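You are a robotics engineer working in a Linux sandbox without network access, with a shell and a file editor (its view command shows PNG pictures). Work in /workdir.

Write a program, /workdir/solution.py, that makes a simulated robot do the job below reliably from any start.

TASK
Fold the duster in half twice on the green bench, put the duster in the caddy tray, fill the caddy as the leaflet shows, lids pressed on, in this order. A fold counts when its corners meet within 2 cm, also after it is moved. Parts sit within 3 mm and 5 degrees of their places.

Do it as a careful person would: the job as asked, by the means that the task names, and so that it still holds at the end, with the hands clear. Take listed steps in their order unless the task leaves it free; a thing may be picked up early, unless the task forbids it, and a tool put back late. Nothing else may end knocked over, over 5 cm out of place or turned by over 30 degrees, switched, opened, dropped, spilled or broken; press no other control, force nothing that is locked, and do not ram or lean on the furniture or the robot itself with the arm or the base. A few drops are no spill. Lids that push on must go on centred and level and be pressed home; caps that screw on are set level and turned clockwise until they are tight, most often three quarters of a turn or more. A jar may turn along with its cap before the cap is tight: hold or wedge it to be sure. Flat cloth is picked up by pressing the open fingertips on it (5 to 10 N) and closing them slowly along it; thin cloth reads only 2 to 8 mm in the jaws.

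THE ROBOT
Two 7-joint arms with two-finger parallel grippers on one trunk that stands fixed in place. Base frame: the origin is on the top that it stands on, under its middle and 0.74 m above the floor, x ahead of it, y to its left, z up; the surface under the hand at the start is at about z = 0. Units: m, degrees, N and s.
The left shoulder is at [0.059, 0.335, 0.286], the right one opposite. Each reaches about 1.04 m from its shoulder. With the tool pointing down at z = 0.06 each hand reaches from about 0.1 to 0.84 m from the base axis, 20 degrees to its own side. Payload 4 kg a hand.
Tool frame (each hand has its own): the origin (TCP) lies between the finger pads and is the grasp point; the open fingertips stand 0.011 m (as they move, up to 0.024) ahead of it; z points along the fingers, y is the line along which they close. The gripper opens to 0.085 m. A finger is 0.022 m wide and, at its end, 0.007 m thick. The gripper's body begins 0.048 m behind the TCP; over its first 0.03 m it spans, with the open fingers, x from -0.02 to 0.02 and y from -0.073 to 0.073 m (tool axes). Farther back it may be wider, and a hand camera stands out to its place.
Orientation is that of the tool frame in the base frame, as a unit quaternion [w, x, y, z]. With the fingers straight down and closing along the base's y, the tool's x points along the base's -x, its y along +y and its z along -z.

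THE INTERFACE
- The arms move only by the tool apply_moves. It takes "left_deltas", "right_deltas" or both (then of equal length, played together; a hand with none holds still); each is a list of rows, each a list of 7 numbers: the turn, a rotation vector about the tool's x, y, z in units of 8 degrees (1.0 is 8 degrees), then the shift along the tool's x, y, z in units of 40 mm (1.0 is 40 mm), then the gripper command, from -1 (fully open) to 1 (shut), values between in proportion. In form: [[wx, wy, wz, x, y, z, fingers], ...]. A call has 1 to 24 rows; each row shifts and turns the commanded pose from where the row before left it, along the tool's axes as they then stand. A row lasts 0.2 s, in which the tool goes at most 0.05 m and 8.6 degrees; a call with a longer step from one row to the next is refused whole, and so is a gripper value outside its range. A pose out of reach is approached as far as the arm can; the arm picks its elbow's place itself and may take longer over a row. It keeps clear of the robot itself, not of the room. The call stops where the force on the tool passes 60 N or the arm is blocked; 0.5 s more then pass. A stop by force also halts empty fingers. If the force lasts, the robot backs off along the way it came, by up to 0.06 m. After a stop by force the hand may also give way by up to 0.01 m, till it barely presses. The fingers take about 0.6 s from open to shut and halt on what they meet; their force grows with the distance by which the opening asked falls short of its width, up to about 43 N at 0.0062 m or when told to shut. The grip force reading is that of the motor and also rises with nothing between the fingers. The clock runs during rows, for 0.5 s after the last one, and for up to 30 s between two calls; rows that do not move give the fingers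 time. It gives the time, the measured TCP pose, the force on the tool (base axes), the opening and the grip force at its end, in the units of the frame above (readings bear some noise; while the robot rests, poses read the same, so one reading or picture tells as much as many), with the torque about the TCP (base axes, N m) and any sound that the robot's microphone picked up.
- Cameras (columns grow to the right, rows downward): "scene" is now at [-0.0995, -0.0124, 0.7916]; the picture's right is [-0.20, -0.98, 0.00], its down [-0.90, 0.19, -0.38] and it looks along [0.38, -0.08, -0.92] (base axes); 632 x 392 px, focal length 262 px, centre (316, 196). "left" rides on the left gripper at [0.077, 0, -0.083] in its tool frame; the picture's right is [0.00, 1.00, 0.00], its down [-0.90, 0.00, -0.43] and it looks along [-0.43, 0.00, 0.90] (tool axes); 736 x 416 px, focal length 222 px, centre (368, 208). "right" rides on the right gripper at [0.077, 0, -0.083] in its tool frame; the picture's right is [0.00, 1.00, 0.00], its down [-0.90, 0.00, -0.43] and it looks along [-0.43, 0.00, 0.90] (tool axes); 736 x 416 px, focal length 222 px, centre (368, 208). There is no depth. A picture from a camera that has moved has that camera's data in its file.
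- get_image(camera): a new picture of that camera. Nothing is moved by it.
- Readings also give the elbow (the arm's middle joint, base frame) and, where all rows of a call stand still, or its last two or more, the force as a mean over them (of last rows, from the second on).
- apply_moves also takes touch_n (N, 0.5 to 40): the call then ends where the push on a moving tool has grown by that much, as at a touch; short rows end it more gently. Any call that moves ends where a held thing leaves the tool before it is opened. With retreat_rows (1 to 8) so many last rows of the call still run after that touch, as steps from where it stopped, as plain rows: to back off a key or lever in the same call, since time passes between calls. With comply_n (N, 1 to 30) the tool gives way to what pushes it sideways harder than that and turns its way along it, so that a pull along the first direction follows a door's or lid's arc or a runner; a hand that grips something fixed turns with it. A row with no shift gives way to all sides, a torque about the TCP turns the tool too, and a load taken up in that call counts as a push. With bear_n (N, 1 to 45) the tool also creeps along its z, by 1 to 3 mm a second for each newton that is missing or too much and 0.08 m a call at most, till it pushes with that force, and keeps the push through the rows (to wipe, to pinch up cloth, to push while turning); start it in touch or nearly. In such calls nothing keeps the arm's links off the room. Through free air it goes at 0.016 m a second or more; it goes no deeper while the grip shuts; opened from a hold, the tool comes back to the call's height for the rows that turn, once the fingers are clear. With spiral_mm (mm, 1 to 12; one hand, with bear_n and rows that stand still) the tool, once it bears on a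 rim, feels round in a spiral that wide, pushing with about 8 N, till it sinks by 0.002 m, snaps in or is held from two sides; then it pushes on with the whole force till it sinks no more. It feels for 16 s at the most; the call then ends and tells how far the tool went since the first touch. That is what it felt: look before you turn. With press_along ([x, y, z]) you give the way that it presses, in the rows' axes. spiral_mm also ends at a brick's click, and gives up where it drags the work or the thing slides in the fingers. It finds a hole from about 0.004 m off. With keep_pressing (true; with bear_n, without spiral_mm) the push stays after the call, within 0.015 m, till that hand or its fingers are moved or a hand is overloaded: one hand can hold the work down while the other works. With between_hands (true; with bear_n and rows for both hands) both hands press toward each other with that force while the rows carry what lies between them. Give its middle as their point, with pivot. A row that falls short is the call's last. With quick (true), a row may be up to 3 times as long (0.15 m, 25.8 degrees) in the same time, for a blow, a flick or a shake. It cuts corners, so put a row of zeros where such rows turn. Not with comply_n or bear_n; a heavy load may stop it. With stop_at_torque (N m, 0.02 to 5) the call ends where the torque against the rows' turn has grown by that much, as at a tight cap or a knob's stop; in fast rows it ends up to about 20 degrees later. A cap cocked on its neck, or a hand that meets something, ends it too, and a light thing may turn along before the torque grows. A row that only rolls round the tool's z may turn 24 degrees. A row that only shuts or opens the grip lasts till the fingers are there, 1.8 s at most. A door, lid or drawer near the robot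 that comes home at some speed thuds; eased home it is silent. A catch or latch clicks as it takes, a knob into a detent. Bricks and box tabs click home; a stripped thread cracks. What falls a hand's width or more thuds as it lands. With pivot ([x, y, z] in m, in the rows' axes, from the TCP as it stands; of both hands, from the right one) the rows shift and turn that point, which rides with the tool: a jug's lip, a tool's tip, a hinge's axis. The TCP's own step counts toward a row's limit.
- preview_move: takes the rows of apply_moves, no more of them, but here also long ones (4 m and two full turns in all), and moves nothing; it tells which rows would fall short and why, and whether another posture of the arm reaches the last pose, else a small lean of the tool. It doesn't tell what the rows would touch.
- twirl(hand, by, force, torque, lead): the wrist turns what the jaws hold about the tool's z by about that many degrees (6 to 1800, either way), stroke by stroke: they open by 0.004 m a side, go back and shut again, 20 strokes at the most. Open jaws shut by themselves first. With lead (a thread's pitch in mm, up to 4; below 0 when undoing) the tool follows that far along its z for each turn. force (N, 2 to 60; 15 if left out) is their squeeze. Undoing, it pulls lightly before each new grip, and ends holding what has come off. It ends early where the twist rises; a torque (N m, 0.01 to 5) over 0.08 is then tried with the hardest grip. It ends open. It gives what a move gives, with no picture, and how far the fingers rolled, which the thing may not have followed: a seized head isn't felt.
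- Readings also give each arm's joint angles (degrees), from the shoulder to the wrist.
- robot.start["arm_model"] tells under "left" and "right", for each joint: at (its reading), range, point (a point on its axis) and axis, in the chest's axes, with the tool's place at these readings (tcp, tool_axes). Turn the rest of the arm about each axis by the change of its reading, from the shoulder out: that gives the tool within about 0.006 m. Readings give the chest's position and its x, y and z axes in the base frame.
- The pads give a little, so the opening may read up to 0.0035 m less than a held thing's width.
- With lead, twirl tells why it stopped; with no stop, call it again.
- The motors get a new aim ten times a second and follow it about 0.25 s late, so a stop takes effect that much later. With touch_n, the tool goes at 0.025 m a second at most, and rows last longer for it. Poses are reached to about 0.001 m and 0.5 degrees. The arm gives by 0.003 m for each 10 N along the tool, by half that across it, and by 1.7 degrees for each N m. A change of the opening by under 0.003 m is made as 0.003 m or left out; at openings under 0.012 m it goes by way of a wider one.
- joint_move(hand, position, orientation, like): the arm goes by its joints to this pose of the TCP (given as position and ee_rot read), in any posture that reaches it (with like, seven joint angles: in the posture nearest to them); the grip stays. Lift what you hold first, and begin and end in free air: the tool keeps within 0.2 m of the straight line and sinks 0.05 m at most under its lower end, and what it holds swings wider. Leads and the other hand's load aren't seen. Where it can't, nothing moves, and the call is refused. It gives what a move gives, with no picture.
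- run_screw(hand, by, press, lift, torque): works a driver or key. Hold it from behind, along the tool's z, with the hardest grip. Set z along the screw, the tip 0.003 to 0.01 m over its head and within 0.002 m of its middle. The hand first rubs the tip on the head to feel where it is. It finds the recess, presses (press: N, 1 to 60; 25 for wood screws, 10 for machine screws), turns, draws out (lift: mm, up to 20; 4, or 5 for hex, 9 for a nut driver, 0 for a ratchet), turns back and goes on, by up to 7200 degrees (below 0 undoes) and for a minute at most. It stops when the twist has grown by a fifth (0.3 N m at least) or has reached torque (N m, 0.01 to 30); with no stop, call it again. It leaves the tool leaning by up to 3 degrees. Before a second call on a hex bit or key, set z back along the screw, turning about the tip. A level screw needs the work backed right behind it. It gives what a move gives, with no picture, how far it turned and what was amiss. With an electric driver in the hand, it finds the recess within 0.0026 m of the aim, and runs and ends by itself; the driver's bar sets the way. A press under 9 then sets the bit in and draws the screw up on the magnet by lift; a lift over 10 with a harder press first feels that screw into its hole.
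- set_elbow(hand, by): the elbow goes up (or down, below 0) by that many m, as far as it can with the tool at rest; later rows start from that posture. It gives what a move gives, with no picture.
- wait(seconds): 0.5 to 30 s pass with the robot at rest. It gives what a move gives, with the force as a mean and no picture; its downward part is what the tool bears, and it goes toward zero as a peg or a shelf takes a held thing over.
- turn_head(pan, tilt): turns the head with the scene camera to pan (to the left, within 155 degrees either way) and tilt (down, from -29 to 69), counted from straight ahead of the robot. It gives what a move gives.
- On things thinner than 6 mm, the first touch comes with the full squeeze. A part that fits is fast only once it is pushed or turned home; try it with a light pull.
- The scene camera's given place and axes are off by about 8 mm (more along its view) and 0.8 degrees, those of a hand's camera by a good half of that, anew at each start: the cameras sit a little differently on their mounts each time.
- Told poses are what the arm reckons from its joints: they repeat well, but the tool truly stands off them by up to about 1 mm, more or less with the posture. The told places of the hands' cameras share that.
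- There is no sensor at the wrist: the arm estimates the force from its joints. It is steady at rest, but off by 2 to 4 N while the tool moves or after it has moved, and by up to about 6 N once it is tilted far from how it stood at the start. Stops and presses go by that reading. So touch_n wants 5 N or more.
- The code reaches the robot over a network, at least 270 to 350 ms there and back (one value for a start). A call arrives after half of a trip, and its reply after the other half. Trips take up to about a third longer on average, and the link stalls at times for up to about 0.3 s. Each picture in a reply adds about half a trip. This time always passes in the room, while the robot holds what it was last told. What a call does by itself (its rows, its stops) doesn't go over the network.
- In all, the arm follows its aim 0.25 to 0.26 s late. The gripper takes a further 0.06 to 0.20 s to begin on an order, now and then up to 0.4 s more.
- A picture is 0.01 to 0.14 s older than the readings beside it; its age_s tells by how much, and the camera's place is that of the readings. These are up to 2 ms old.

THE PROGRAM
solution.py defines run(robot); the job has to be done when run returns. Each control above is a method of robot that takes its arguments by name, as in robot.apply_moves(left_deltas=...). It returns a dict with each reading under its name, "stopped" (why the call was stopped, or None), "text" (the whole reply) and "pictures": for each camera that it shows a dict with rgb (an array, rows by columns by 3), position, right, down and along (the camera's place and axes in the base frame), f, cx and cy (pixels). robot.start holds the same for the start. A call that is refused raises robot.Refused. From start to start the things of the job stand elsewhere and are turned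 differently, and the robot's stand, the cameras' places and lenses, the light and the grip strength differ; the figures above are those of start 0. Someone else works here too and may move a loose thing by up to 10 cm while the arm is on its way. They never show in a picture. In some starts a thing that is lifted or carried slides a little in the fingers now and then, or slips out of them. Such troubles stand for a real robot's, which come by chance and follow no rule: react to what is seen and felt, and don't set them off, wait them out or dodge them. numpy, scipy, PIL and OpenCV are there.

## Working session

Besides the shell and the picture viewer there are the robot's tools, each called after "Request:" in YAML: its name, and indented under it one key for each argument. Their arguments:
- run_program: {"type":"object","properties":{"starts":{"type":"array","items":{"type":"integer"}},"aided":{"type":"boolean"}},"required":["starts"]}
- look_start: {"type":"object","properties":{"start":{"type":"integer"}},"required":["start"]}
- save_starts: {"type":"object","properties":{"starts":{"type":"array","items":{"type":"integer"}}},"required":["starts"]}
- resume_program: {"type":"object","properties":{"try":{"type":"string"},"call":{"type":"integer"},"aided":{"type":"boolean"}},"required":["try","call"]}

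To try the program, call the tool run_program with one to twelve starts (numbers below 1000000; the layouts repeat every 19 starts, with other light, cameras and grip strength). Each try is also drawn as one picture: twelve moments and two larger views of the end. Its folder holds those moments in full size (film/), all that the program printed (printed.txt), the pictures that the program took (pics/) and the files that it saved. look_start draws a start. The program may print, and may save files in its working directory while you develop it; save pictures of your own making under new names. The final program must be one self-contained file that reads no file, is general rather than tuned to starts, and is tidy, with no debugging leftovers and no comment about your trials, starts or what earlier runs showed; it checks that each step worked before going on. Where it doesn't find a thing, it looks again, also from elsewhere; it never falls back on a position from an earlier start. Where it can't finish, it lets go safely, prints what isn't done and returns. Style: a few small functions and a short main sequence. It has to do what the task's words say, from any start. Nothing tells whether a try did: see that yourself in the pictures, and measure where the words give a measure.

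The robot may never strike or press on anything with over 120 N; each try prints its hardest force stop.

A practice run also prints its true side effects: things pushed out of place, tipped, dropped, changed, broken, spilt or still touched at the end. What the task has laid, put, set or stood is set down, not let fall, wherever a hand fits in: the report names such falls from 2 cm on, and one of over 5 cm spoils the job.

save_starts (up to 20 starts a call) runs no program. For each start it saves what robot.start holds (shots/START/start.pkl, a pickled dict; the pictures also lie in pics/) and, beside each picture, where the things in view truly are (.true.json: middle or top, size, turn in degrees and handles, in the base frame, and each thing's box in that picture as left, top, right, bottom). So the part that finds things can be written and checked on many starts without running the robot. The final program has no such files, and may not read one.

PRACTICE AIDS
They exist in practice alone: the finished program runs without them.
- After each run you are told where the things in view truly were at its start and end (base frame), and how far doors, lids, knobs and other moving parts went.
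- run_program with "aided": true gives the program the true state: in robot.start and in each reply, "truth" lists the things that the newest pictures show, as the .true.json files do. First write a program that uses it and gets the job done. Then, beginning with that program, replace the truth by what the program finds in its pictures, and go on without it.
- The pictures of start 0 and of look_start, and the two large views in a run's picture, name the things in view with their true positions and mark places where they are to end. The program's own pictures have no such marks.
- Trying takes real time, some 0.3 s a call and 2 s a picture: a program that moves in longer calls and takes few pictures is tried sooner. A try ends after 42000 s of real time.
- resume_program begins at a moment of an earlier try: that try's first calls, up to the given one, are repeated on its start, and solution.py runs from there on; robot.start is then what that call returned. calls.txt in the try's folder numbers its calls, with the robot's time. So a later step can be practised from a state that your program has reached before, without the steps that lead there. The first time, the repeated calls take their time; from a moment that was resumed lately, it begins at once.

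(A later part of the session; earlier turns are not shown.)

```bash
cd /workdir && cat src/10_geom.py src/20_arm.py src/30_rig.py src/90_main.py
```

```text
import itertools
from contextlib import suppress
from dataclasses import dataclass, field, replace
from functools import cached_property

import cv2
import numpy as np
from numpy.linalg import inv
from scipy import ndimage, optimize
from scipy.spatial.transform import Rotation, Slerp

X, Y, Z = np.eye(3)
HANDS = ("left", "right")


class Trouble(Exception):
    """A step did not work out."""


class Slipped(Trouble):
    """What the fingers held has left them."""


class NoRoom(Trouble):
    """A step cannot be made in this way; nothing has been touched."""


# ---------------------------------------------------------------- geometry

def norm(v):
    return np.linalg.norm(v, axis=-1)


def unit(v):
    v = np.asarray(v, float)
    return v / np.maximum(norm(v), 1e-12)[..., None]


def turn(axis, degrees):
    return Rotation.from_rotvec(unit(axis) * np.radians(degrees)).as_matrix()


def pose(position, rotation=np.eye(3)):
    frame = np.eye(4)
    frame[:3, :3], frame[:3, 3] = rotation, position
    return frame


def shifted(frame, by):
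    moved = frame.copy()
    moved[..., :3, 3] += by
    return moved


def raised(frame, height):
    return shifted(frame, Z * max(height - frame[2, 3], 0))


def spun(degrees, axis=Z):
    return pose((0, 0, 0), turn(axis, degrees))


def about(point, motion):
    return pose(point) @ motion @ pose(-point)


def apply(frame, points):
    return np.asarray(points) @ np.swapaxes(frame[..., :3, :3], -1, -2) + (
        frame[..., None, :3, 3] if frame.ndim > 2 else frame[:3, 3])


def turned_by(frame):
    return np.degrees(np.arccos(np.clip((np.trace(frame[..., :3, :3], axis1=-2, axis2=-1) - 1) / 2, -1, 1)))


def angle_between(a, b):
    return np.degrees(np.arccos(np.clip(np.sum(unit(a) * unit(b), -1), -1, 1)))


def heading(degrees):
    return turn(Z, degrees) @ X


def bearing(v):
    return np.degrees(np.arctan2(v[1], v[0]))


def level(point, height=0.0):
    return np.array([point[0], point[1], height])


def downward(yaw=0.0, lean=0.0, roll=0.0):
    """Tool axes with the fingers down. The camera looks towards `yaw`; `lean` tips the fingers that way too."""
    return Rotation.from_euler("ZXY", [yaw, roll, -lean], degrees=True).as_matrix() * [-1, 1, -1]


def spaced(frames, speed, spin, ease=True):
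    """Cut a path of poses per hand into rows of 0.2 s that all hands play together."""
    legs = [np.maximum(norm(np.diff(f[:, :3, 3], axis=0)) / speed, np.degrees(Rotation.from_matrix(
        np.swapaxes(f[:-1, :3, :3], 1, 2) @ f[1:, :3, :3]).magnitude()) / spin) for f in frames]
    times = np.r_[0, np.cumsum(np.max(legs, axis=0) + 1e-5)]
    count = int(np.ceil(times[-1] / 0.2 * (4 / 3 if ease else 1)))
    middle = np.arange(count) + 0.5
    pace = np.minimum(1, np.minimum(middle, count - middle) * 4 / count) if ease else np.ones(count)
    when = np.minimum(np.r_[0, np.cumsum(pace)] / pace.sum() * times[-1], times[-1])
    paths = []
    for f in frames:
        path = np.tile(np.eye(4), (count + 1, 1, 1))
        path[:, :3, :3] = Slerp(times, Rotation.from_matrix(f[:, :3, :3]))(when).as_matrix()
        path[:, :3, 3] = np.transpose([np.interp(when, times, f[:, k, 3]) for k in range(3)])
        paths.append(path)
    return paths


def rough_rows(*paths):
    """Paths cut finely enough to plan with."""
    return spaced([np.array([p[0], *p]) for p in paths], 0.15, 50, ease=False)


# ---------------------------------------------------------------- the arms and the room

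FULL_OPEN = 0.085


def fingertip(opening):
    """How far the fingertips stand ahead of the TCP."""
    return float(np.interp(opening, [0, 0.02, 0.04, 0.06, 0.075, 0.085], [0.0245, 0.0242, 0.0227, 0.0195, 0.0153, 0.011]))


def hand_balls(opening):
    """The gripper and its camera as balls (x, y, z, radius) in the tool frame."""
    half, tip = opening / 2, fingertip(opening)
    finger = [(x, half + 0.004 + 0.12 * back, tip - 0.004 - back, 0.004 + 0.12 * back)
              for back in (0, 0.008, 0.017, 0.027) for x in (-0.007 + 0.12 * back, 0.007 - 0.12 * back)]
    finger += [(0, half + 0.014, tip - 0.045, 0.015), (0, 0.034 + half / 2, tip - 0.07, 0.017),
               (0, 0.05, -0.078, 0.02), (0.05, 0.028, -0.16, 0.032), (0.085, 0.01, -0.09, 0.027)]
    finger = np.array(finger)
    return np.vstack([finger, finger * [1, -1, 1, 1], [(0, 0, -0.085, 0.039), (0, 0, -0.125, 0.042)]])


class Arm:
    """Kinematics of one arm; every method takes whole batches of joint angles."""

    def __init__(self, model, chest):
        self.zero = np.radians(model["at"])
        self.low, self.high = np.radians(model["range"]).T
        self.points, self.axes = np.add(model["point"], chest), unit(model["axis"])
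        self.tool = pose(np.add(model["tcp"], chest), Rotation.from_matrix(np.transpose(model["tool_axes"])).as_matrix())
        self.twists = np.zeros((7, 4, 4))
        self.twists[:, :3, :3] = np.cross(np.eye(3), self.axes[:, None])
        self.twists[:, :3, 3] = np.cross(self.points, self.axes)

    def forward(self, q):
        angle = (q - self.zero)[..., None, None]
        links = np.eye(4) + np.sin(angle) * self.twists + (1 - np.cos(angle)) * (self.twists @ self.twists)
        for i in range(1, 7):
            links[:, i] = links[:, i - 1] @ links[:, i]
        points = (links[..., :3, :3] @ self.points[..., None])[..., 0] + links[..., :3, 3]
        return links[:, 6] @ self.tool, points, (links[..., :3, :3] @ self.axes[..., None])[..., 0]

    def solve(self, goal, q, rounds):
        """Move the joints as little as possible towards the goal, as the arm itself does."""
        for _ in range(rounds):
            tool, points, axes = self.forward(q)
            twist = Rotation.from_matrix(goal[:3, :3] @ np.swapaxes(tool[:, :3, :3], 1, 2)).as_rotvec()
            error = np.c_[goal[:3, 3] - tool[:, :3, 3], 0.3 * twist]
            if norm(error).max() < 3e-4:
                break
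            effect = np.concatenate([np.cross(axes, tool[:, None, :3, 3] - points), 0.3 * axes], axis=2)
            step = (effect @ np.linalg.solve(np.swapaxes(effect, 1, 2) @ effect + 1e-4 * np.eye(6), error[..., None]))[..., 0]
            q = np.clip(q + step / np.maximum(1, np.abs(step).max(1, keepdims=True) / 0.4), self.low, self.high)
        return q, norm(error) < 1e-3

    def postures(self, goal):
        """A spread of elbow-up postures that reach the goal."""
        seeds = np.random.default_rng(0).uniform([-90, 10, -60, 60, -120, -20, -170], [90, 60, 60, 120, 120, 90, 170], (60, 7))
        q, reached = self.solve(goal, np.radians(seeds), 30)
        return q[reached & (self.forward(q)[1][:, 3, 2] > 0.33)]

    def slack(self, q):
        """Degrees left to the nearest joint stop or to the stretched elbow."""
        left = np.degrees(np.minimum(q - self.low, self.high - q))
        return (left - [8, 5, 8, 3, 8, 5, 8]).min(axis=-1).clip(max=np.degrees(q[..., 3]) - 18)

    def elbow_up(self, tools):
        """Shoulder, elbow and wrist for tool poses, with the elbow as high as it goes."""
        shoulder, wrist = self.points[1], apply(tools, [(0, 0, -0.31)])[:, 0]
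        upper, fore = norm(self.points[[3, 5]] - self.points[[1, 3]])
        span, along = norm(wrist - shoulder)[:, None], unit(wrist - shoulder)
        ahead = (upper ** 2 - fore ** 2 + span ** 2) / (2 * span)
        aside = unit(Z - along[:, 2:] * along) * np.sqrt(np.maximum(upper ** 2 - ahead ** 2, 0))
        return np.stack([shoulder + 0 * wrist, shoulder + ahead * along + aside, wrist], axis=1)


def arm_balls(joints, tool, hand):
    """The links from shoulder over elbow to wrist, and the hand, as balls: centres per posture, and radii."""
    ends = np.concatenate([joints, apply(tool, [(0, 0, -0.142)])], axis=1)
    share = np.linspace(0, 1, 7)[:, None]
    links = [ends[:, k, None] * (1 - share) + ends[:, k + 1, None] * share for k in range(3)]
    radii = np.r_[np.linspace(0.06, 0.072, 7), np.linspace(0.06, 0.046, 7), np.linspace(0.05, 0.045, 7), hand[:, 3]]
    return np.concatenate(links + [apply(tool, hand[:, :3])], axis=1), radii


def box_distance(points, low, high):
    outside = np.maximum(np.subtract(low, points), points - np.asarray(high))
    return norm(np.maximum(outside, 0)) + np.minimum(outside.max(axis=-1), 0)


@dataclass
class Room:
    """The furniture, which stands in a fixed way round the board, and the caddy on that board."""
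    board: np.ndarray
    caddy: np.ndarray
    leaflet: tuple = (-0.33, 0.28)    # from where to where along the bench the leaflet may stand

    def distance(self, points):
        p, c = points - self.board[:3, 3], (points - self.caddy[:3, 3]) @ self.caddy[:3, :3]
        boxes = [(p, (0.028, -0.6, 0.66), (0.4, 0.49, 2)),                                                       # wall shelves
                 (p, (0.12, 0.42, 0.60), (0.4, 0.47, 2)), (p, (0.12, -0.44, 0.60), (0.4, -0.39, 2)),             # their brackets
                 (p, (0.14, 0.77, -1), (0.4, 1.3, 0.27)), (p, (-0.2, 0.66, -1), (0.07, 0.75, 0.02)),             # the next table's things
                 (p, (-0.21, -0.283, -1), (0.11, 0.187, 0.012)), (c, (-0.098, -0.18, -1), (0.098, 0.0, 0.028)),  # board, deck
                 (c, (-0.098, -0.022, -1), (0.098, -0.016, 0.04)), (c, (-0.098, 0.174, -1), (0.098, 0.18, 0.04)),    # tray walls
                 (c, (-0.098, -0.022, -1), (-0.092, 0.18, 0.04)), (c, (0.092, -0.022, -1), (0.098, 0.18, 0.04)),
                 (p, (-1, -1, 0.3), (0.4, -0.56, 2)),                                                            # room for the elbow
                 (points, (-0.2, -0.045, -1), (0.05, 0.045, 1))]                                                 # the head's post
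        leaflet = np.maximum(box_distance(p, (0.127, self.leaflet[0], -1), (0.4, self.leaflet[1], 0.27)),
                             (p - [0.127, 0, 0]) @ unit([-0.265, 0, 0.145]))
        return np.min([box_distance(*box) for box in boxes] + [leaflet, 0.37 - p[..., 0], p[..., 1] + 0.578, p[..., 2]], axis=0)


def ball_gap(centres, radii, others, other_radii):
    """Smallest gap between two sets of balls, per posture."""
    square = (centres ** 2).sum(-1)[..., None] + (others ** 2).sum(-1)[..., None, :] - 2 * centres @ np.swapaxes(others, -1, -2)
    return (np.sqrt(np.maximum(square, 0)) - radii[:, None] - other_radii).min(axis=(-1, -2))


class Rig:
    """The robot with what it knows of its surroundings: it plans, moves and looks."""

    def __init__(self, robot):
        self.robot, self.state = robot, robot.start
        self.arms = {h: Arm(robot.start["arm_model"][h], robot.start["chest position"]) for h in HANDS}
        self.opening = dict.fromkeys(HANDS, FULL_OPEN)      # the opening last asked for
        self.mount = {}                                     # corrections before and after a camera's told place
        self.white = {}                                     # each camera's white balance
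        self.room, self.parts, self.heard = None, [], []

    def tool(self, hand):
        w, x, y, z = self.state[hand + "_ee_rot"]
        return pose(self.state[hand + "_position"], Rotation.from_quat([x, y, z, w]).as_matrix())

    def joints(self, hand):
        return np.radians(self.state[hand + "_joint angles"])

    def width(self, hand):
        return self.state[hand + "_grip_width"]

    def force(self, hand):
        return np.array(self.state[hand + "_wrist_force"])

    # planning

    def body(self, hand, q):
        tool, points, _ = self.arms[hand].forward(q)
        return arm_balls(points[:, [1, 3, 5]], tool, hand_balls(self.opening[hand]))

    def gaps(self, centres, radii, ignore=()):
        """Smallest gap from sets of balls to the room and the loose things."""
        distances = [self.room.distance(centres)]
        for part in self.parts:
            if part.frame is not None and part not in ignore:
                distances.append(part.shape.solids[0].distance(apply(inv(part.frame), centres)))
        return (np.min(distances, axis=0) - radii).min(axis=-1)

    def own_gaps(self, centres, radii):
        """Smallest gap from an arm to both shoulder columns and to itself."""
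        columns = np.array([self.arms[h].points[1] - Z * z for h in HANDS for z in np.arange(0, 0.29, 0.04)])
        return np.minimum(ball_gap(centres[:, 11:], radii[11:], columns, np.full(len(columns), 0.056)),
                          ball_gap(centres[:, 21:], radii[21:], centres[:, :7], np.full(7, 0.055)))

    def clearance(self, hand, q, ignore=()):
        """Smallest gap to the room, the loose things and the robot itself, per posture. Parts or hands may be ignored."""
        centres, radii = self.body(hand, q)
        gaps, other = [self.gaps(centres, radii, ignore), self.own_gaps(centres, radii)], HANDS[hand == "left"]
        if other not in ignore:
            gaps.append(ball_gap(centres, radii + 0.01, *self.body(other, self.joints(other)[None])))
        return np.min(gaps, axis=0)

    def stances(self, holds, square):
        """Poses for a series of holds, each of which gives per hand the place of the shut fingertips, yaw, lean and roll.

        As far as reach and room demand, a hand leans and rolls further, by the same all through; a square hand only leans.
        Also gives the worst shortfall, in metres."""
        hands, shut = list(holds[0]), hand_balls(0.02)[hand_balls(0.02)[:, 2] < -0.015]

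        def poses(extra):
            return [np.array([pose(tip, downward(yaw, lean + more[0], roll + more[1])) @ pose(-Z * fingertip(0))
                              for tip, yaw, lean, roll in (hold[hand] for hold in holds)])
                    for hand, more in zip(hands, extra.reshape(-1, 2) * [1, not square])]

        def shortfalls(extra):
            bodies, short = [], []
            for hand, tools in zip(hands, poses(extra)):
                joints = self.arms[hand].elbow_up(tools)
                centres, radii = arm_balls(joints, tools, shut)
                span = norm(joints[:, 2] - joints[:, 0])
                short += [span - 0.68, 0.31 - span, 0.012 - (self.room.distance(centres) - radii).min(axis=1)]
                bodies += [centres, radii]
            return np.maximum(short + ([0.03 - ball_gap(*bodies)] if len(hands) > 1 else []), 0).ravel()

        extra = optimize.least_squares(lambda x: np.r_[x, 5000 * shortfalls(x)], np.zeros(2 * len(hands)), max_nfev=40).x
        return [dict(zip(hands, frames)) for frames in zip(*poses(extra))], shortfalls(extra).max()

    def follow(self, hand, q, rows, gap, ignore=()):
        """Trace rows from each posture; gives the postures on the way and the joint slack (below 0: no good)."""
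        arm, trace, fine = self.arms[hand], [q], np.ones(len(q), bool)
        for frame in rows[1:]:
            q = q.copy()
            if fine.any():
                q[fine], fine[fine] = arm.solve(frame, q[fine], 6)
            fine &= np.abs(q - trace[-1]).max(axis=1) < 0.45
            trace.append(q)
        trace, ramp = np.stack(trace, axis=1), 0.003 * (np.arange(len(rows)) - 2)
        slack = np.where(fine, arm.slack(trace[:, 1:]).min(axis=1), -1)
        for i in np.flatnonzero(slack > 0):
            gaps = self.clearance(hand, trace[i], ignore)
            if (gaps < np.minimum(gap, np.minimum(gaps[0] + ramp, max(gaps[-1], 0.007) + ramp[::-1]))).any():
                slack[i] = -1
        return trace, slack

    def traces(self, hand, rows, ignore=()):
        """The ways in which the arm can play these rows, best first, and their merits."""
        arm, q = self.arms[hand], self.arms[hand].postures(rows[0])
        q = q[(arm.slack(q) > 0) & (self.clearance(hand, q, ignore) > 0.002)] if len(q) else q
        if len(q) == 0:
            return q[:, None], []
        trace, slack = self.follow(hand, q, rows, -0.002, ignore)
        elbows = arm.forward(trace.reshape(-1, 7))[1][:, 3].reshape(len(q), -1, 3)
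        merit = (np.minimum(slack, 20) + 40 * elbows[:, 0, 2] + 400 * self.room.distance(elbows).min(axis=1).clip(max=0.125)
                 - 3 * np.abs(q - self.joints(hand)).max(axis=1))
        order = [i for i in np.argsort(-merit) if slack[i] > 0]
        return trace[order], merit[order]

    def way(self, hand, frames, ignore=()):
        """A clear way to the first pose, in a posture from which straight moves lead through the others, or None.

        It has three parts: straight legs, postures to swing through, and straight legs again."""
        here, q, work = self.tool(hand), self.joints(hand)[None], rough_rows(frames)[0]
        for top in (0, 0.1, 0.135, 0.17, 0.22):
            legs = [raised(here, top), raised(frames[0], top), frames[0]]
            trace, slack = self.follow(hand, q, rough_rows([here, *legs])[0], 0.012)
            if slack[0] > 0 and self.follow(hand, trace[:, -1], work, -0.002, ignore)[1][0] > 2:
                return legs, [], []
        for start, end in ((0.15, 0.15), (0.15, 0), (0, 0.15), (0.25, 0.15)):
            trace, slack = self.follow(hand, q, rough_rows([here, raised(here, start)])[0], 0.012)
            goals = self.traces(hand, rough_rows([raised(frames[0], end), *frames])[0], ignore)[0][:, 0]
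            if (slack[0] > 0 or start == 0) and (swings := self.swing_route(hand, trace[0, -1], goals)):
                return [raised(here, start)], swings, [raised(frames[0], end), frames[0]]
        return None

    def paired_postures(self, paths):
        """Postures from which both arms can play their paths together without meeting."""
        options = [self.traces(h, rows, ignore=HANDS) for h, rows in zip(HANDS, rough_rows(*(paths[h] for h in HANDS)))]
        bodies = [[self.body(h, trace[::2]) for trace in traces[:20]] for h, (traces, _) in zip(HANDS, options)]
        best, chosen = -np.inf, None
        for (i, left), (j, right) in itertools.product(*map(enumerate, bodies)):
            merit = options[0][1][i] + options[1][1][j]
            if merit + 30 > best and (gap := ball_gap(*left, *right).min()) > 0.012 and merit + min(500 * gap, 30) > best:
                best, chosen = merit + min(500 * gap, 30), {"left": options[0][0][i, 0], "right": options[1][0][j, 0]}
        return chosen

    def swing_route(self, hand, q, goals):
        """Postures, joined by clear joint moves, that lead from one to any of the goal postures."""
        if len(goals) == 0:
            return None
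        arm, rng = self.arms[hand], np.random.default_rng(1)
        gaps = [self.clearance(hand, p[None])[0] for p in (q, goals[0])]

        def clear(a, b, margin):
            path = np.linspace(a, b, 3 + int(np.abs(b - a).max() / 0.06))
            away = np.minimum(np.abs(path - q).max(axis=1), np.abs(path[:, None] - np.array(goals)).max(axis=2).min(axis=1))
            return (self.clearance(hand, path) > np.minimum(margin, min(gaps) - 0.004 + 0.1 * away)).all()

        for goal in goals[:8]:
            if clear(q, goal, 0.025):
                return [goal]
        for margin, attempt in itertools.product((0.025, 0.008), range(0, 400, 2)):
            goal = goals[attempt // 2 % min(4, len(goals))]
            middle = (q + goal) / 2 + np.radians([0, -15, 0, -10, 0, 0, 0])
            vias = [np.clip(middle + side * (goal - q) + rng.normal(0, 0.15 + attempt / 500, 7), arm.low + 0.2, arm.high - 0.2)
                    for side in ([0] if attempt < 100 else [-0.4, 0.4])]
            if all(clear(a, b, margin) for a, b in zip([q, *vias], [*vias, goal])):
                return [*vias, goal]
        return None

    # moving

    def command(self, hand):
        return 1 - 2 * self.opening[hand] / FULL_OPEN

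    def play(self, rows, **options):
        """Run rows, and make sure that nothing cut them short but a touch or a seat that they felt for."""
        for first in range(0, len(next(iter(rows.values()))), 24):
            self.state = self.robot.apply_moves(
                **{h + "_deltas": np.asarray(r, float)[first:first + 24].tolist() for h, r in rows.items()}, **options)
            self.heard.append(str(self.state.get("heard")))
            stop = self.state["stopped"] or next((f"{k}: {v}" for k, v in self.state.items() if "out of reach" in k), None)
            if stop and ("as much as was asked" in stop or "it sank" in stop):
                return True
            if stop:
                raise (Slipped if "left the tool" in stop else Trouble)(stop)
        return False

    def glide(self, paths, speed=0.15, spin=30, **options):
        """Move hands together along straight legs, starting and ending gently. Tells whether a touch ended it."""
        frames = spaced([np.array([self.tool(h), *p]) for h, p in paths.items()], speed, spin, ease="touch_n" not in options)
        rows = {}
        for hand, path in zip(paths, frames):
            steps = inv(path[:-1]) @ path[1:]
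            rows[hand] = np.c_[Rotation.from_matrix(steps[:, :3, :3]).as_rotvec(degrees=True) / 8, steps[:, :3, 3] / 0.04,
                               np.full(len(steps), self.command(hand))]
        return self.play(rows, **options)

    def jaws(self, openings, rows=1, **options):
        """Bring the fingers to these openings, spread over so many rows."""
        moves = {}
        for hand, opening in openings.items():
            before = 1 - 2 * min(self.width(hand), FULL_OPEN) / FULL_OPEN
            self.opening[hand] = opening
            moves[hand] = np.c_[np.zeros((rows, 6)), np.linspace(before, self.command(hand), rows + 1)[1:].clip(-1, 1)]
        self.play(moves, **options)

    def swing(self, hand, goal):
        """Go to a posture by the joints, in pieces short enough to stay near the straight line."""
        q = self.joints(hand)
        tools = self.arms[hand].forward(np.linspace(q, goal, 15))[0]
        line = np.linspace(tools[0, :3, 3], tools[-1, :3, 3], 15)
        if norm(tools[:, :3, 3] - line).max() > 0.14 or tools[:, 2, 3].min() < line[:, 2].min() - 0.035:
            self.swing(hand, (q + goal) / 2)
            return self.swing(hand, goal)
        x, y, z, w = Rotation.from_matrix(tools[-1, :3, :3]).as_quat().tolist()
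        try:
            self.state = self.robot.joint_move(hand=hand, position=tools[-1, :3, 3].tolist(), orientation=[w, x, y, z],
                                               like=np.degrees(goal).tolist())
        except self.robot.Refused as refusal:
            raise Trouble(f"joint move refused: {refusal}") from None
        if self.state["stopped"]:
            raise Trouble(self.state["stopped"])

    def go(self, hand, way):
        before, swings, after = way
        if len(before) and np.abs(np.array(before) - self.tool(hand)).max() > 0.002:
            self.glide({hand: before}, 0.2, 40)
        for q in swings:
            self.swing(hand, q)
        if len(after):
            self.glide({hand: after}, 0.2, 40)

    def travel(self, hand, *frames, ignore=()):
        """Go through free air to the first pose, ready to go on through the others."""
        if not (way := self.way(hand, frames, ignore)):
            raise NoRoom(f"the {hand} arm has no clear way to {frames[0][:3, 3].round(2)}")
        self.go(hand, way)

    def line_up(self, paths):
        """Bring one hand or both to the start of their paths."""
        if len(paths) == 1:
            return self.travel(*paths, *next(iter(paths.values())))
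        goals = self.paired_postures(paths)
        for hand in HANDS:
            if not goals or not (swings := self.swing_route(hand, self.joints(hand), [goals[hand]])):
                raise NoRoom("the arms cannot work together there")
            self.go(hand, ([], swings, paths[hand][:1]))

    def settle(self, hand, frame, within=0.0005):
        """Take out what is left of the error after a move."""
        for _ in range(3):
            error = inv(self.tool(hand)) @ frame
            if norm(error[:3, 3]) < within and Rotation.from_matrix(error[:3, :3]).magnitude() < 12 * within:
                return
            self.glide({hand: [frame]}, 0.05, 15)




# ---------------------------------------------------------------- the job

def spot_caddy(rig):
    """Roughly where the caddy is, by the head's camera."""
    for pan in (None, -20, 20, -55, 55):
        if pan:
            rig.state = rig.robot.turn_head(pan=pan, tilt=66)
        with suppress(Trouble):
            return search_station([look(rig, "scene")], (0.42, -0.1, 0), 0.3, 0.012)
    raise Trouble("the caddy is not in view")


def take_bearings(rig, hand, doubt):
    """Look at the caddy from several sides, to learn where it is and how the hand's camera sits. Gives the pictures."""
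    for lower in (0, 0.015, -0.02):
        pictures, tools = zip(*[(view(rig, hand, np.subtract(place, (0, 0, lower, 0, 0))), rig.tool(hand)) for place in SURVEY[hand]])
        with suppress(Trouble):
            if doubt > 0.01:
                rig.room.caddy = search_station(pictures, rig.room.caddy[:3, 3], 0.04, 0.004)
            calibrate(rig, hand, pictures, tools, doubt)
            return pictures
    raise Trouble(f"the caddy is not clearly seen by the {hand} hand")


def look_round(rig):
    """Find the caddy, the leaflet and the parts. Gives where the duster is."""
    caddy = spot_caddy(rig)
    rig.room, rig.parts = Room(caddy, caddy), leaflet_parts()
    duster = spot_duster(rig)
    rig.glide({h: [pose(level(rig.tool(h)[:3, 3], 0.24), downward())] for h in HANDS})
    rig.travel("left", pose(beside(rig, 0.4, 0.5) + 0.2 * Z, downward(0, -15)))
    pictures = take_bearings(rig, "right", 0.02)
    find_leaflet(rig.room, pictures)
    survey(rig, rig.parts, pictures)
    stand_back(rig, -0.3)
    take_bearings(rig, "left", 0.0005)
    rig.travel("left", pose(level(duster, 0.25) - 0.06 * Y, downward(200, -15)))
    return duster


def fill_caddy(rig):
    """Put every part in its place, in the leaflet's order."""
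    stand_aside(rig)
    survey(rig, rig.parts)
    for part in rig.parts:
        fit_part(rig, part)
    pictures = [view(rig, HAND, place) for place in SURVEY[HAND]]
    track_caddy(rig, pictures)
    for part in rig.parts[2:]:
        frame, quality = refine(part, rig.room.caddy @ part.home, pictures, (0.002,) * 3 + (0.05,) * 3)
        note(rig, 'final ' + part.name, part, frame, quality, rig.room.caddy @ part.home)


def run(robot):
    robot = Spy(robot)  #dev
    rig, left_to_do = Rig(robot), "fold the duster and put it in the tray, fill the caddy"
    try:
        do_duster(rig, look_round(rig))
        left_to_do = "fill the caddy"
        fill_caddy(rig)
        print("The duster lies folded in the tray and the caddy is filled.")
    except Trouble as trouble:
        log('END', trouble)
        put_down(rig)
        print(f"Not done: {left_to_do} ({trouble}).")
    except Exception: import traceback; log('CRASH', traceback.format_exc())  #dev
```

```bash
cd /workdir && cat src/70_fill.py dev/notes.py dev/exp16.py dev/build.sh dev/seq.py; ls runs | tail -30; ls dev
```

```text
# ---------------------------------------------------------------- filling the caddy

# Places to look from: x and y from the caddy's middle, height, yaw and lean.
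SURVEY = {"right": [(0, -0.08, 0.17, 0, -10), (-0.11, -0.25, 0.2, 0, -12), (-0.05, -0.34, 0.18, -90, -15),
                    (-0.10, 0.02, 0.17, -90, -15), (-0.08, -0.10, 0.18, -180, 0)],
          "left": [(-0.07, 0.15, 0.17, 180, -15), (-0.05, 0.08, 0.17, 270, -15)]}
CLOSE = (10, 7, 5, 3, 3, 2, 2)


def view(rig, hand, place):
    rig.travel(hand, pose(rig.room.board[:3, 3] + place[:3], downward(*place[3:])))
    return look(rig, hand)


def survey(rig, parts, pictures=None):
    """Find these parts anew."""
    rig.jaws({HAND: FULL_OPEN})
    pictures = pictures or [view(rig, HAND, place) for place in SURVEY[HAND]]
    track_caddy(rig, pictures, 0.005, (12, 9, 6, 4, 3, 2, 2))
    find_parts(rig, parts, pictures)
    for part in parts:
        if part.frame is not None and not part.seated(rig.room.caddy) and (rest := settled(rig, part, part.frame)) is not None:
            part.frame = rest
    log('  survey', rig.robot.n, [p.name for p in parts if p.frame is None])


def look_at(rig, part, spreads):
    """Fit a part's pose again to a close picture."""
    frame, quality = refine(part, part.frame, [look(rig, HAND)], spreads, CLOSE)
    note(rig, 'look', part, frame, quality, part.frame)
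    if quality < 0.2:
        raise Trouble(f"the {part.name} is not where it should be")
    part.frame = frame


def take(rig, move):
    """From just above the part, look closely, close in and grip it."""
    part = move.part
    flat = settled(rig, part, part.frame) is not None
    look_at(rig, part, (0.004, 0.004, 1e-5, 1e-5, 1e-5, 0.1) if flat else (0.002, 0.002, 0.0005, 0.02, 0.02, 0.03))
    pick = part.frame @ move.grip
    rig.glide({HAND: [move.backed(pick, 0.8)]}, 0.08)
    if rig.glide({HAND: [pick]}, 0.025, touch_n=7) and norm(rig.tool(HAND)[:3, 3] - pick[:3, 3]) > 0.003:
        raise Trouble(f"the fingers met something beside the {part.name}")
    rig.jaws({HAND: move.width - 0.008}, 6)
    log('  gripped', round(rig.width(HAND) - move.width, 4), rig.state['right_gripper_force'])
    if abs(rig.width(HAND) - move.width + 0.001) > 0.004:
        raise Trouble(f"the {part.name} is not in the fingers")
    grip = inv(part.frame) @ rig.tool(HAND)
    move.grip = shifted(grip, -grip[:3, 1] * (grip[:3, 1] @ grip[:3, 3]))


def check_grip(rig, move):
    """See how the part sits in the fingers, for it may have slid, and where the caddy is."""
    part, picture = move.part, look(rig, HAND)
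    held = inv(move.grip)

    def moved(values):
        return about(part.middle(held), nudge(values)) @ held

    values, borne = fit_edges([(part.shape, picture)], lambda v: [rig.tool(HAND) @ moved(v)],
                              (0.003, 0.0003, 0.003, 0.003, 0.08, 0.003), CLOSE)
    log('  inhand', rig.robot.n, (values[:3] * 1000).round(1), np.degrees(values[4]).round(1), borne.round())
    note(rig, 'held', part, rig.tool(HAND) @ moved(values), 0, rig.tool(HAND) @ held)
    move.grip, part.frame = inv(moved(values)), rig.tool(HAND) @ moved(values)
    if move.homeward:
        before = rig.room.caddy
        if not track_caddy(rig, [picture]):
            raise Trouble("the caddy is not where it was")
        move.goal = rig.room.caddy @ inv(before) @ move.goal


def put(rig, move):
    """Lower the part onto its goal, feeling for the pocket if it lands on the rim, and let go."""
    place = move.goal @ move.grip
    rig.settle(HAND, shifted(place, 0.016 * Z), 0.0003)
    touched = rig.glide({HAND: [shifted(place, -0.005 * Z)]}, 0.012, touch_n=6)
    log('  touched', touched, ((rig.tool(HAND) - place)[:3, 3] * 1000).round(1), rig.force(HAND))
    if move.homeward and rig.tool(HAND)[2, 3] - place[2, 3] > 0.005:
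        rig.play({HAND: [[0] * 6 + [rig.command(HAND)]] * 4}, bear_n=10, spiral_mm=4, press_along=(-rig.tool(HAND)[2, :3]).tolist())
        log('  SPIRAL', ((rig.tool(HAND) - place)[:3, 3] * 1000).round(1), rig.force(HAND))
    rig.jaws({HAND: move.opening}, 4)
    rig.glide({HAND: [move.backed(rig.tool(HAND))]}, 0.08)
    move.part.frame = move.goal


def press_lid(rig, part):
    """Push a lid with the shut fingertips on its middle, harder and harder until it snaps on."""
    top = pose(apply(part.frame, Z * part.height) + Z * fingertip(0), downward(bearing(-rig.tool(HAND)[:3, 0])))
    rig.jaws({HAND: 0})
    rig.travel(HAND, shifted(top, 0.02 * Z), top, ignore=rig.parts)
    rig.glide({HAND: [shifted(top, -0.004 * Z)]}, 0.012, touch_n=6)
    for force in (20, 30, 38, 45):
        rig.play({HAND: [[0] * 6 + [1]] * 8}, bear_n=force)
        log('  lid press', force, ((rig.tool(HAND) - top)[:3, 3] * 1000).round(1), rig.force(HAND))
        if "snap" in rig.heard:
            break
    rig.glide({HAND: [shifted(top, 0.03 * Z)]}, 0.05)
    if "snap" not in rig.heard:
        raise Trouble(f"the {part.name} has not snapped on")


def move_part(rig, part):
    """Make one move with a part: into its place, or into a better pose for that."""
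    move, way = plan_move(rig, part)
    log(part.name, 'call', rig.robot.n, 't', rig.robot.t, 'home', move.homeward, 'tilt', round(angle_between(part.frame[:3, 2], Z)), 'pitch', [round(angle_between((f @ move.grip)[:3, 2], -Z)) for f in (part.frame, move.goal)], 'swings', len(way[1]))
    rig.jaws({HAND: move.opening})
    rig.go(HAND, way)
    take(rig, move)
    try:
        rig.glide({HAND: carry_path(rig, move, rig.tool(HAND))}, 0.12)
        check_grip(rig, move)
    except Trouble:
        if rig.width(HAND) > move.width - 0.005:
            rig.glide({HAND: [shifted(rig.tool(HAND), -0.15 * Z)]}, 0.025, touch_n=6)
        raise
    put(rig, move)
    look_at(rig, part, (0.002, 0.002, 0.002, 0.05, 0.05, 0.05))
    if not move.homeward:
        part.frame = settled(rig, part, part.frame)
    elif part.seated(rig.room.caddy):
        part.frame = move.goal
    else:
        raise Trouble(f"the {part.name} does not sit in its place")


def let_go(rig, hand):
    """Open the fingers a little and lift the hand clear."""
    with suppress(Trouble):
        rig.jaws({hand: min(rig.width(hand) + 0.016, FULL_OPEN)}, 3)
    with suppress(Trouble):
        rig.glide({hand: [raised(rig.tool(hand), min(rig.tool(hand)[2, 3] + 0.07, 0.16))]}, 0.08)


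def fit_part(rig, part):
    """Get a part into its place, and a lid pressed on."""
    rig.heard.clear()
    for _ in range(12):
        try:
            if part.frame is None:
                survey(rig, rig.parts[rig.parts.index(part):])
            elif not part.seated(rig.room.caddy):
                move_part(rig, part)
            else:
                return press_lid(rig, part) if part.name.endswith("lid") else None
        except Trouble as trouble:
            log('TROUBLE', trouble)
            print(f"{part.name}: {trouble}; trying again")
            part.frame = None
            let_go(rig, HAND)
    raise Trouble(f"the {part.name} is not in its place")
STARTS={0: [0.4246, 0.1769, 0.2967], 1: [0.4418, 0.1262, 0.2593], 2: [0.4563, 0.056, 0.2677], 3: [0.4394, 0.1358, 0.2863], 4: [0.4511, 0.089, 0.2742], 5: [0.4522, 0.0832, 0.3067], 6: [0.3758, 0.0249, 0.2672], 7: [0.4154, 0.1979, 0.2984], 8: [0.3738, 0.0318, 0.3255], 9: [0.4453, 0.1134, 0.2506], 10: [0.5443, 0.2646, 0.2614], 11: [0.4461, 0.1124, 0.2299], 12: [0.5435, 0.009, 0.3041], 13: [0.4335, 0.1531, 0.2801], 14: [0.5361, 0.0898, 0.2304], 15: [0.3685, 0.0771, 0.3325], 16: [0.4225, 0.181, 0.3017], 17: [0.4461, 0.1124, 0.2301], 18: [0.5351, 0.0937, 0.2929]}
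def which(rig): return min(STARTS,key=lambda s:norm(np.subtract(STARTS[s],rig.robot.start['left_position'])))
def mm(a): return str(np.round(np.array(a)*1000).astype(int).tolist()).replace(', ',',')
def tc(rig):
    t=true_things(rig,'duster') if rig.robot.truth else None
    return (np.array(t[0]['own_corners']),t[0]) if t else (None,None)
def cnote(rig,tag,hands,cam='left'):
    if not rig.robot.truth: return
    rig.robot.get_image(camera=cam); C,t=tc(rig)
    if C is None: return
    log('   ',tag,rig.robot.n,[rig.width(h) for h in hands],mm(C-tips_of(rig,list(hands))[0]*[1,1,0]))
def vnote(rig,view):
    C,t=tc(rig); s=''; layers=view.layers
    if C is not None:
        D=norm(C[:,None]-C); s=f"open {t['lies_open']} "
        if layers==2: s+='GAP '+mm([np.sort(D[i])[1] for i in (1,3)])+' z'+mm(C[:,2])
        elif layers==4 or D.max()<.08: s+='GAP '+mm(D.max())+' '+mm(C-C[2]*[1,1,0])
        elif t['lies_open']>.8: s+='off '+mm([norm((C-q)[:,:2]).min() for q in view.quad])+' z'+mm(C[:,2])+' '+''.join('h' if c.hemmed else '-' for c in view.corners)
        else: s+=' '.join(f"{np.argmin(norm(C-c.point))}{'h' if c.hemmed else '-'}{norm(C-c.point).min()*1000:.0f}" for c in view.corners)
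    log('VIEW',rig.robot.n,'t',round(rig.robot.t),'L',layers,mm(view.middle[:2]-[0,rig.room.board[1,3]]),*([mm(view.size),'bl',mm(view.blunt),'w',mm(view.waviness),'hem',mm(view.hem_depth())] if view.waviness<.03 else []),s)
def truth_of(rig,part,m):
    T=rig.robot.truth or []; T=T['things'] if isinstance(T,dict) else T
    T=[t for t in T if t['name'].split()[-1]==part.name.split()[-1] and t['name'].split()[0] in('small','polish','shine') and ('bottle' not in part.name or part.name in t['name'])]
    return min(T,key=lambda t:norm(m-t['centre'])) if T else None
def note(rig,tag,part,frame,q,ref):
    m=part.middle(frame); T=truth_of(rig,part,m)
    log(' ',tag,rig.robot.n,'q',round(q,2),'d',((m-part.middle(ref))*1000).round(1),'ang',round(angle_between(frame[:3,2],ref[:3,2]),1),*(['true-est',((T['centre']-m)*1000).round(1),'tilt',T['tilt']] if T else []))
EX={'n':0}
_advance=advance
def advance(*a,**k):
    EX['n']+=1
    if EX['n']>12: raise SystemExit
    return _advance(*a,**k)
def fill_caddy(rig): pass
_run=run
def run(robot):
    with suppress(SystemExit): _run(robot)
#!/bin/bash
cd /workdir; cat $(ls src/*.py | grep -v 99_) dev/devlib.py "$@" > solution.py; python3 -m py_compile solution.py
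python3 dev/dups.py; python3 -m pyflakes solution.py 2>/dev/null | grep -i undefined; true
# seq.py RUN [starts] : one line per try with the course of the cloth work
import sys,re,glob
for run in sorted(glob.glob(f'runs/{sys.argv[1]}_start*'),key=lambda r:int(r.split('start')[1])):
    s=run.split('start')[1]
    if sys.argv[2:] and s not in sys.argv[2:]: continue
    out=[]
    for l in open(run+'/log.txt'):
        l=re.sub(r'^\[ *\d+\]','',l).strip()
        if m:=re.match(r'VIEW (\d+) t \d+ L (\w+)(.*)',l):
            o=re.search(r'open ([\d.]+)',l); g=re.search(r'GAP (\S+)',l)
            out.append(f"{m[1]}:"+(f"L{m[2]}" if m[2]!='None' else '')+(f"g{g[1]}" if g else o[1][1:] if o and o[1][0]=='0' else o[1] if o else '')+(h[1] if (h:=re.search(r'\] ([h-]+)$',l)) else ''))
        elif l.startswith('drag'): out.append('d')
        elif l.startswith('hung 0'): out.append('S')
        elif l.startswith('ACT'): out.append(l[4:])
        elif l.startswith(('TROUBLE','END','CRASH')): out.append('!'+('slip' if 'left the tool' in l else 'empty' if 'nothing' in l else ' '.join(l.split()[2:6])))
    out=[x for i,x in enumerate(out) if not i or x!=out[i-1]]
    print(s,' '.join(out)[:700])
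030_start73
030_start75
031_start107
031_start111
031_start113
031_start126
031_start69
031_start88
031_start92
031_start94
032_start107
032_start111
032_start113
032_start126
032_start69
032_start88
032_start92
032_start94
033_start130
033_start132
033_start145
033_start149
033_start151
033_start164
033_start168
033_start170
033_start183
033_start77
033_start80
033_start81
base0.py
build.sh
cl.sh
cloth_notes.py
crops.py
devlib.py
dry.sh
dups.py
ed.py
exp1.py
exp10.py
exp11.py
exp12.py
exp13.py
exp14.py
exp15.py
exp16.py
exp2.py
exp3.py
exp4.py
exp5.py
exp6.py
exp7.py
exp8.py
exp9.py
exp_base.py
f2.sh
g.py
kin0.py
lg.sh
m.py
mont.py
notes.py
off.py
old_80_v8.py
old_80_v9.py
old_85_flip.py
old_85_sled.py
old_85_v2.py
old_85_v5.py
old_85_v6.py
old_85_v7.py
old_85_v8.py
old_85_v9.py
queue.txt
rec.py
seq.py
t_any.py
t_at.py
t_cal.py
t_close.py
t_col.py
t_cz.py
t_drag.py
t_dry.py
t_ear.py
t_exp10.py
t_exp2.py
t_exp3.py
t_exp5.py
t_f1.py
t_f2.py
t_film.py
t_flat.py
t_grip.py
t_lay.py
t_lay2.py
t_layout.py
t_lean.py
t_pairs.py
t_parts.py
t_pinch.py
t_plan.py
t_press.py
t_rel.py
t_rims.py
t_shape.py
t_top.py
t_track.py
t_up.py
t_views.py
t_zoom.py
tidy.py
truth_tab.py
views.py
why.py
```

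```bash
cd /workdir && python3 dev/seq.py 033; cat dev/t_pairs.py dev/views.py dev/ed.py dev/devlib.py dev/t_cz.py
```

```text
77 33:.2 d 47:.48 S-[24,19] 72:.85hhhh 103:L2g[4,4] 136:L4g12 157:L4g12
80 30:.21 d 44:.55 S-[24,24] 69:.84hhhh 93:L2g[4,2] 126:L4g14 145:L4g11
81 33:.25 d 53:.53 S-[56,24] 79:.83hhhh 103:L2g[5,5] 136:L4g15 155:L4g12
130 31:.2 d 46:.49 S-[25,25] 71:.86hhhh 95:L2g[6,8] 128:L4g11 147:L4g9
132 32:.2 d 47:.4 d 63:.46 s15-[20,43] 91:.84hhh- S+[23,23] 116:.8 140:.53 s24-[49,49] 165:.3 d 180:.39 d 195:.4 S-[61,52] 220:.28 H[20] 236:.34 d 251:.37 s12+[29,41] 279:.65
145 31:.21 d 45:.44 s15-[44,44] 73:.75 S+[28,24] 99:.81-hhh nh s20-[32,28] 125:.83-hh s24+[32,28] 149:.73 s24-[28,96] 173:.69 s24+[28,28] 197:.78 221:L2g[34,2] 254:L4g42 273:g37 H[36] 289:.29 H[12] !duster is not in 305:.29
149 31:.2 d 46:.23 d 61:.38 d 76:.67 s22-[63,20] 102:.72 s24+[23,50] 126:.72 s24-[83,23] 150:.78 nh d 165:.9hhh- 189:L2g[11,9] 222:L4g20 241:L4g21
151 32:.2 d 47:.23 d 62:.37 s8-[20,24] 90:.82hhh- S+[24,36] 115:.79 s24-[24,27] 139:.75 s24+[32,24] 163:.73 s24-[27,36] 187:.71 213:L2g[8,9] 246:L4g19 265:L4g14
164 33:.21 d 47:.44 s15-[44,21] 73:.77 S+[23,32] 99:.86hh s24-[48,32] 123:.68 s24+[63,44] 147:.73 s24-[80,27] 171:.78 s18+[21,92] 197:.84hh- s23-[44,27] 223:.73 s24+[48,23] 247:.68 !empty 267:.65 s24-[23,32] 291:.78 s24+[27,32] 315:.75
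168 29:.2 d 43:.46 s12-[65,21] 70:.8 S+[51,25] 96:.82-hhh s24-[25,61] 120:.78 S+[55,55] 145:.89-hh- s24-[65,51] 169:.79 s24+[51,47] 193:.76 s24-[65,61] 217:.71 241:.52 s24-[47,55] 266:.52 s24-[80,61] 290:.36 d 305:.58
170 29:.2 d 44:.46 s14-[41,23] 70:.77 S+[32,20] 94:.8 118:.53 nh d 133:.53 S-[43,35] 157:.37 d 172:.43 S-[41,23] 197:.46 H[20] 213:.33 d 228:.36 na s13+[52,43] 262:.3 H[32] 278:.32
183 30:.21 d 45:.44 s15-[41,43] 72:.8 S+[23,32] 98:.81hhhh 122:L2g[9,9] regripl 163:g29 d 178:g29 na s8-[20,93] 211:.4 d 226:.43 s7-[41,35] 254:.69 S+[32,32] 281:.84hhhh 305:L2g[1,3] regripl 346:.32
# t_pairs.py cols scale RUN:S:calls ... : best grip pairs drawn
import sys; sys.path.insert(0,'/workdir/dev')
from views import *
out=[]
for arg in sys.argv[3:]:
    run,s,cs=arg.split(':'); r,L=opened(f'runs/{run}_start{s}')
    for n in map(int,cs.split(',')):
        P,d=pair(r,n); V=TopView(P,centre(P,d)); im=show(V,P[1:],d and d['own_corners'],text=f'{s}/{n}'); px=lambda Q:tuple(((.19-(np.array(Q)-V.middle)[[1,0]])*1000).astype(int).tolist())
        pr=edge_pairs(V,True)
        for left,right in pr[:1]:
            line=left.point-right.point
            for c,(a,i) in ((left,left.sides_by(-line)),(right,right.sides_by(line))):
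                t=c.point+.02*a+.045*i; col=(0,255,0) if V.plain(c,a,i) else (0,0,255)
                cv2.polylines(im,[np.array([px(t+u*a+w*i) for u,w in((-.011,-.023),(.011,-.023),(.011,.023),(-.011,.023))])],True,col,2)
            cv2.putText(im,f'{len(pr)} pairs, {norm(line)*1000:.0f}',(3,28),0,.45,(255,255,255),1)
        out.append(im)
k=float(sys.argv[2]); cv2.imwrite('v/a.png',cv2.resize(grid(out,int(sys.argv[1])),None,fx=k,fy=k,interpolation=cv2.INTER_AREA))
# calibrated overviews of recorded runs, cached: for key,P,d in views('029','030')
import sys,re,os; sys.path.insert(0,'/workdir/dev')
from t_top import *
def pair(r,n):
    I=[i for i,x in enumerate(r.shots) if x['cam']=='left' and x['call']<=n][-2:]
    d=[t for t in r.shots[I[-1]]['truth'] or [] if t['name']=='duster']
    return [r.pic(i) for i in I],(d[0] if d else None)
def opened(run):
    r=Rec(ns,run); L=open(run+'/log.txt').read(); v=np.array(eval(re.search(r'calibrate left (\[.*?\])',L)[1]))/1000
    i=[i for i,x in enumerate(r.shots) if x['cam']=='left'][0]; p=r.pic(i)
    r.rig.mount['left']=pose(apply(r.rig.tool('left'),CAMERA)-p.camera[:3,3]),nudge(v[3:])
    return r,L
def centre(P,d): return d['centre'] if d else TopView(P,P[1].camera[:3,3]*[1,1,0]).middle
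def views(*runs):
    for run in sorted(sum([glob.glob(f'/workdir/runs/{x}_start*') for x in runs],[])):
        r,L=opened(run)
        for n in map(int,re.findall(r'VIEW (\d+)',L)):
            P,d=pair(r,n); yield f"{run.split('start')[1]}/{n}",P,d
if __name__=='__main__':   # views.py RUN cols scale S:calls
    out=[]
    for arg in sys.argv[4:]:
        s,cs=arg.split(':'); r,L=opened(f'runs/{sys.argv[1]}_start{s}')
        for n in map(int,cs.split(',')):
            P,d=pair(r,n); V=TopView(P,centre(P,d)); out.append(show(V,P[1:],d and d['own_corners'],text=f'{s}/{n}'))
    k=float(sys.argv[3]); cv2.imwrite('v/a.png',cv2.resize(grid(out,int(sys.argv[2])),None,fx=k,fy=k,interpolation=cv2.INTER_AREA))
def sub(p,*pairs):
    p=p if '/' in p else [f for f in __import__('glob').glob('/workdir/src/*.py') if p in f][0]
    s=open(p).read()
    for a,b in zip(pairs[::2],pairs[1::2]):
        assert s.count(a)==1,(p,a,s.count(a)); s=s.replace(a,b)
    open(p,'w').write(s)
import pickle, time, sys
_T0=time.time()
_LOG=open('log.txt','w') if __name__!='__main__' else sys.stdout
def log(*a):
    print(f'[{time.time()-_T0:5.0f}]',*[np.round(x,4).tolist() if isinstance(x,(np.ndarray,np.floating,float)) else x for x in a],file=_LOG,flush=True)
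class Spy:
    def __init__(s,robot):
        s._r=robot; s.start=robot.start; s.Refused=robot.Refused; s.n=0; s.truth=robot.start.get('truth'); s.f=open('calls.pkl','wb'); s.t=0
        pickle.dump(('start',{},{k:v for k,v in robot.start.items() if k!='pictures'}),s.f)
    def __getattr__(s,n):
        def f(**kw):
            s.n+=1
            r=getattr(s._r,n)(**kw)
            s.t=r.get('time_s',s.t)
            if 'truth' in r and r['pictures']: s.truth=r['truth']
            d={k:v for k,v in r.items() if k!='pictures'}; d['cams']={c:{k:v for k,v in p.items() if k!='rgb'} for c,p in r['pictures'].items()}
            pickle.dump((n,kw,d),s.f); s.f.flush()
            if r.get('stopped') and 'as much' not in r['stopped']: log('  call',s.n,r['stopped'])
            for k,v in r.items():
                if 'sound' in k or 'heard' in k or 'out of reach' in k: log('  call',s.n,k,v)
            return r
        return f
def true_things(rig,name):
    T=rig.robot.truth; T=T['things'] if isinstance(T,dict) else T
    return [t for t in T if t['name']==name]
def true_duster(rig,cam='scene',tag=''):
    rig.robot.get_image(camera=cam); t=true_things(rig,'duster')
    if t:
        C=np.array(t[0]['own_corners']); log(tag,'call',rig.robot.n,'t',rig.robot.t,'duster',t[0]['own_corners'],t[0]['lies_open'],t[0]['top_z']); return C
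def info(rig,h,tag=''):
    L=rig.state; log(tag,h,'call',rig.robot.n,'t',L['time_s'],'p',L[h+'_position'],'F',L[h+'_wrist_force'],'w',L[h+'_grip_width'],'g',L[h+'_gripper_force'],'J',L[h+'_joint angles'])
# t_cz.py RUN corner S:calls ... : zoom on a true corner
import sys; sys.path.insert(0,'/workdir/dev')
from views import *
out=[]
for arg in sys.argv[2:]:
    s,k,cs=arg.split(':'); k=int(k); r,L=opened(f'runs/{sys.argv[1]}_start{s}')
    for n in map(int,cs.split(',')):
        P,d=pair(r,n); c=np.array(d['own_corners'][k]); st=np.arange(.05,-.05,-.0004); g=np.stack(np.meshgrid(st,st,[0],indexing='ij'),-1)[:,:,0]+level(c,.002)
        p=min(P,key=lambda p:norm(p.camera[:3,3]-c)); im=sample(bgr(p),p.project(g)).astype(np.uint8).copy(); cv2.circle(im,(125,125),2,(255,0,255),-1); cv2.putText(im,f'{s}/{n} c{k} z{c[2]*1000:.0f}',(3,12),0,.45,(255,255,255),1); out.append(im)
cv2.imwrite('v/a.png',grid(out,6))
```

```bash
cd /workdir && python3 dev/views.py 033 4 0.85 132:32,63,91,116 145:31,45,73,99 164:33,47,73,99 168:29,43,70,96 170:29,44,70,94
```

```text
(no output)
```

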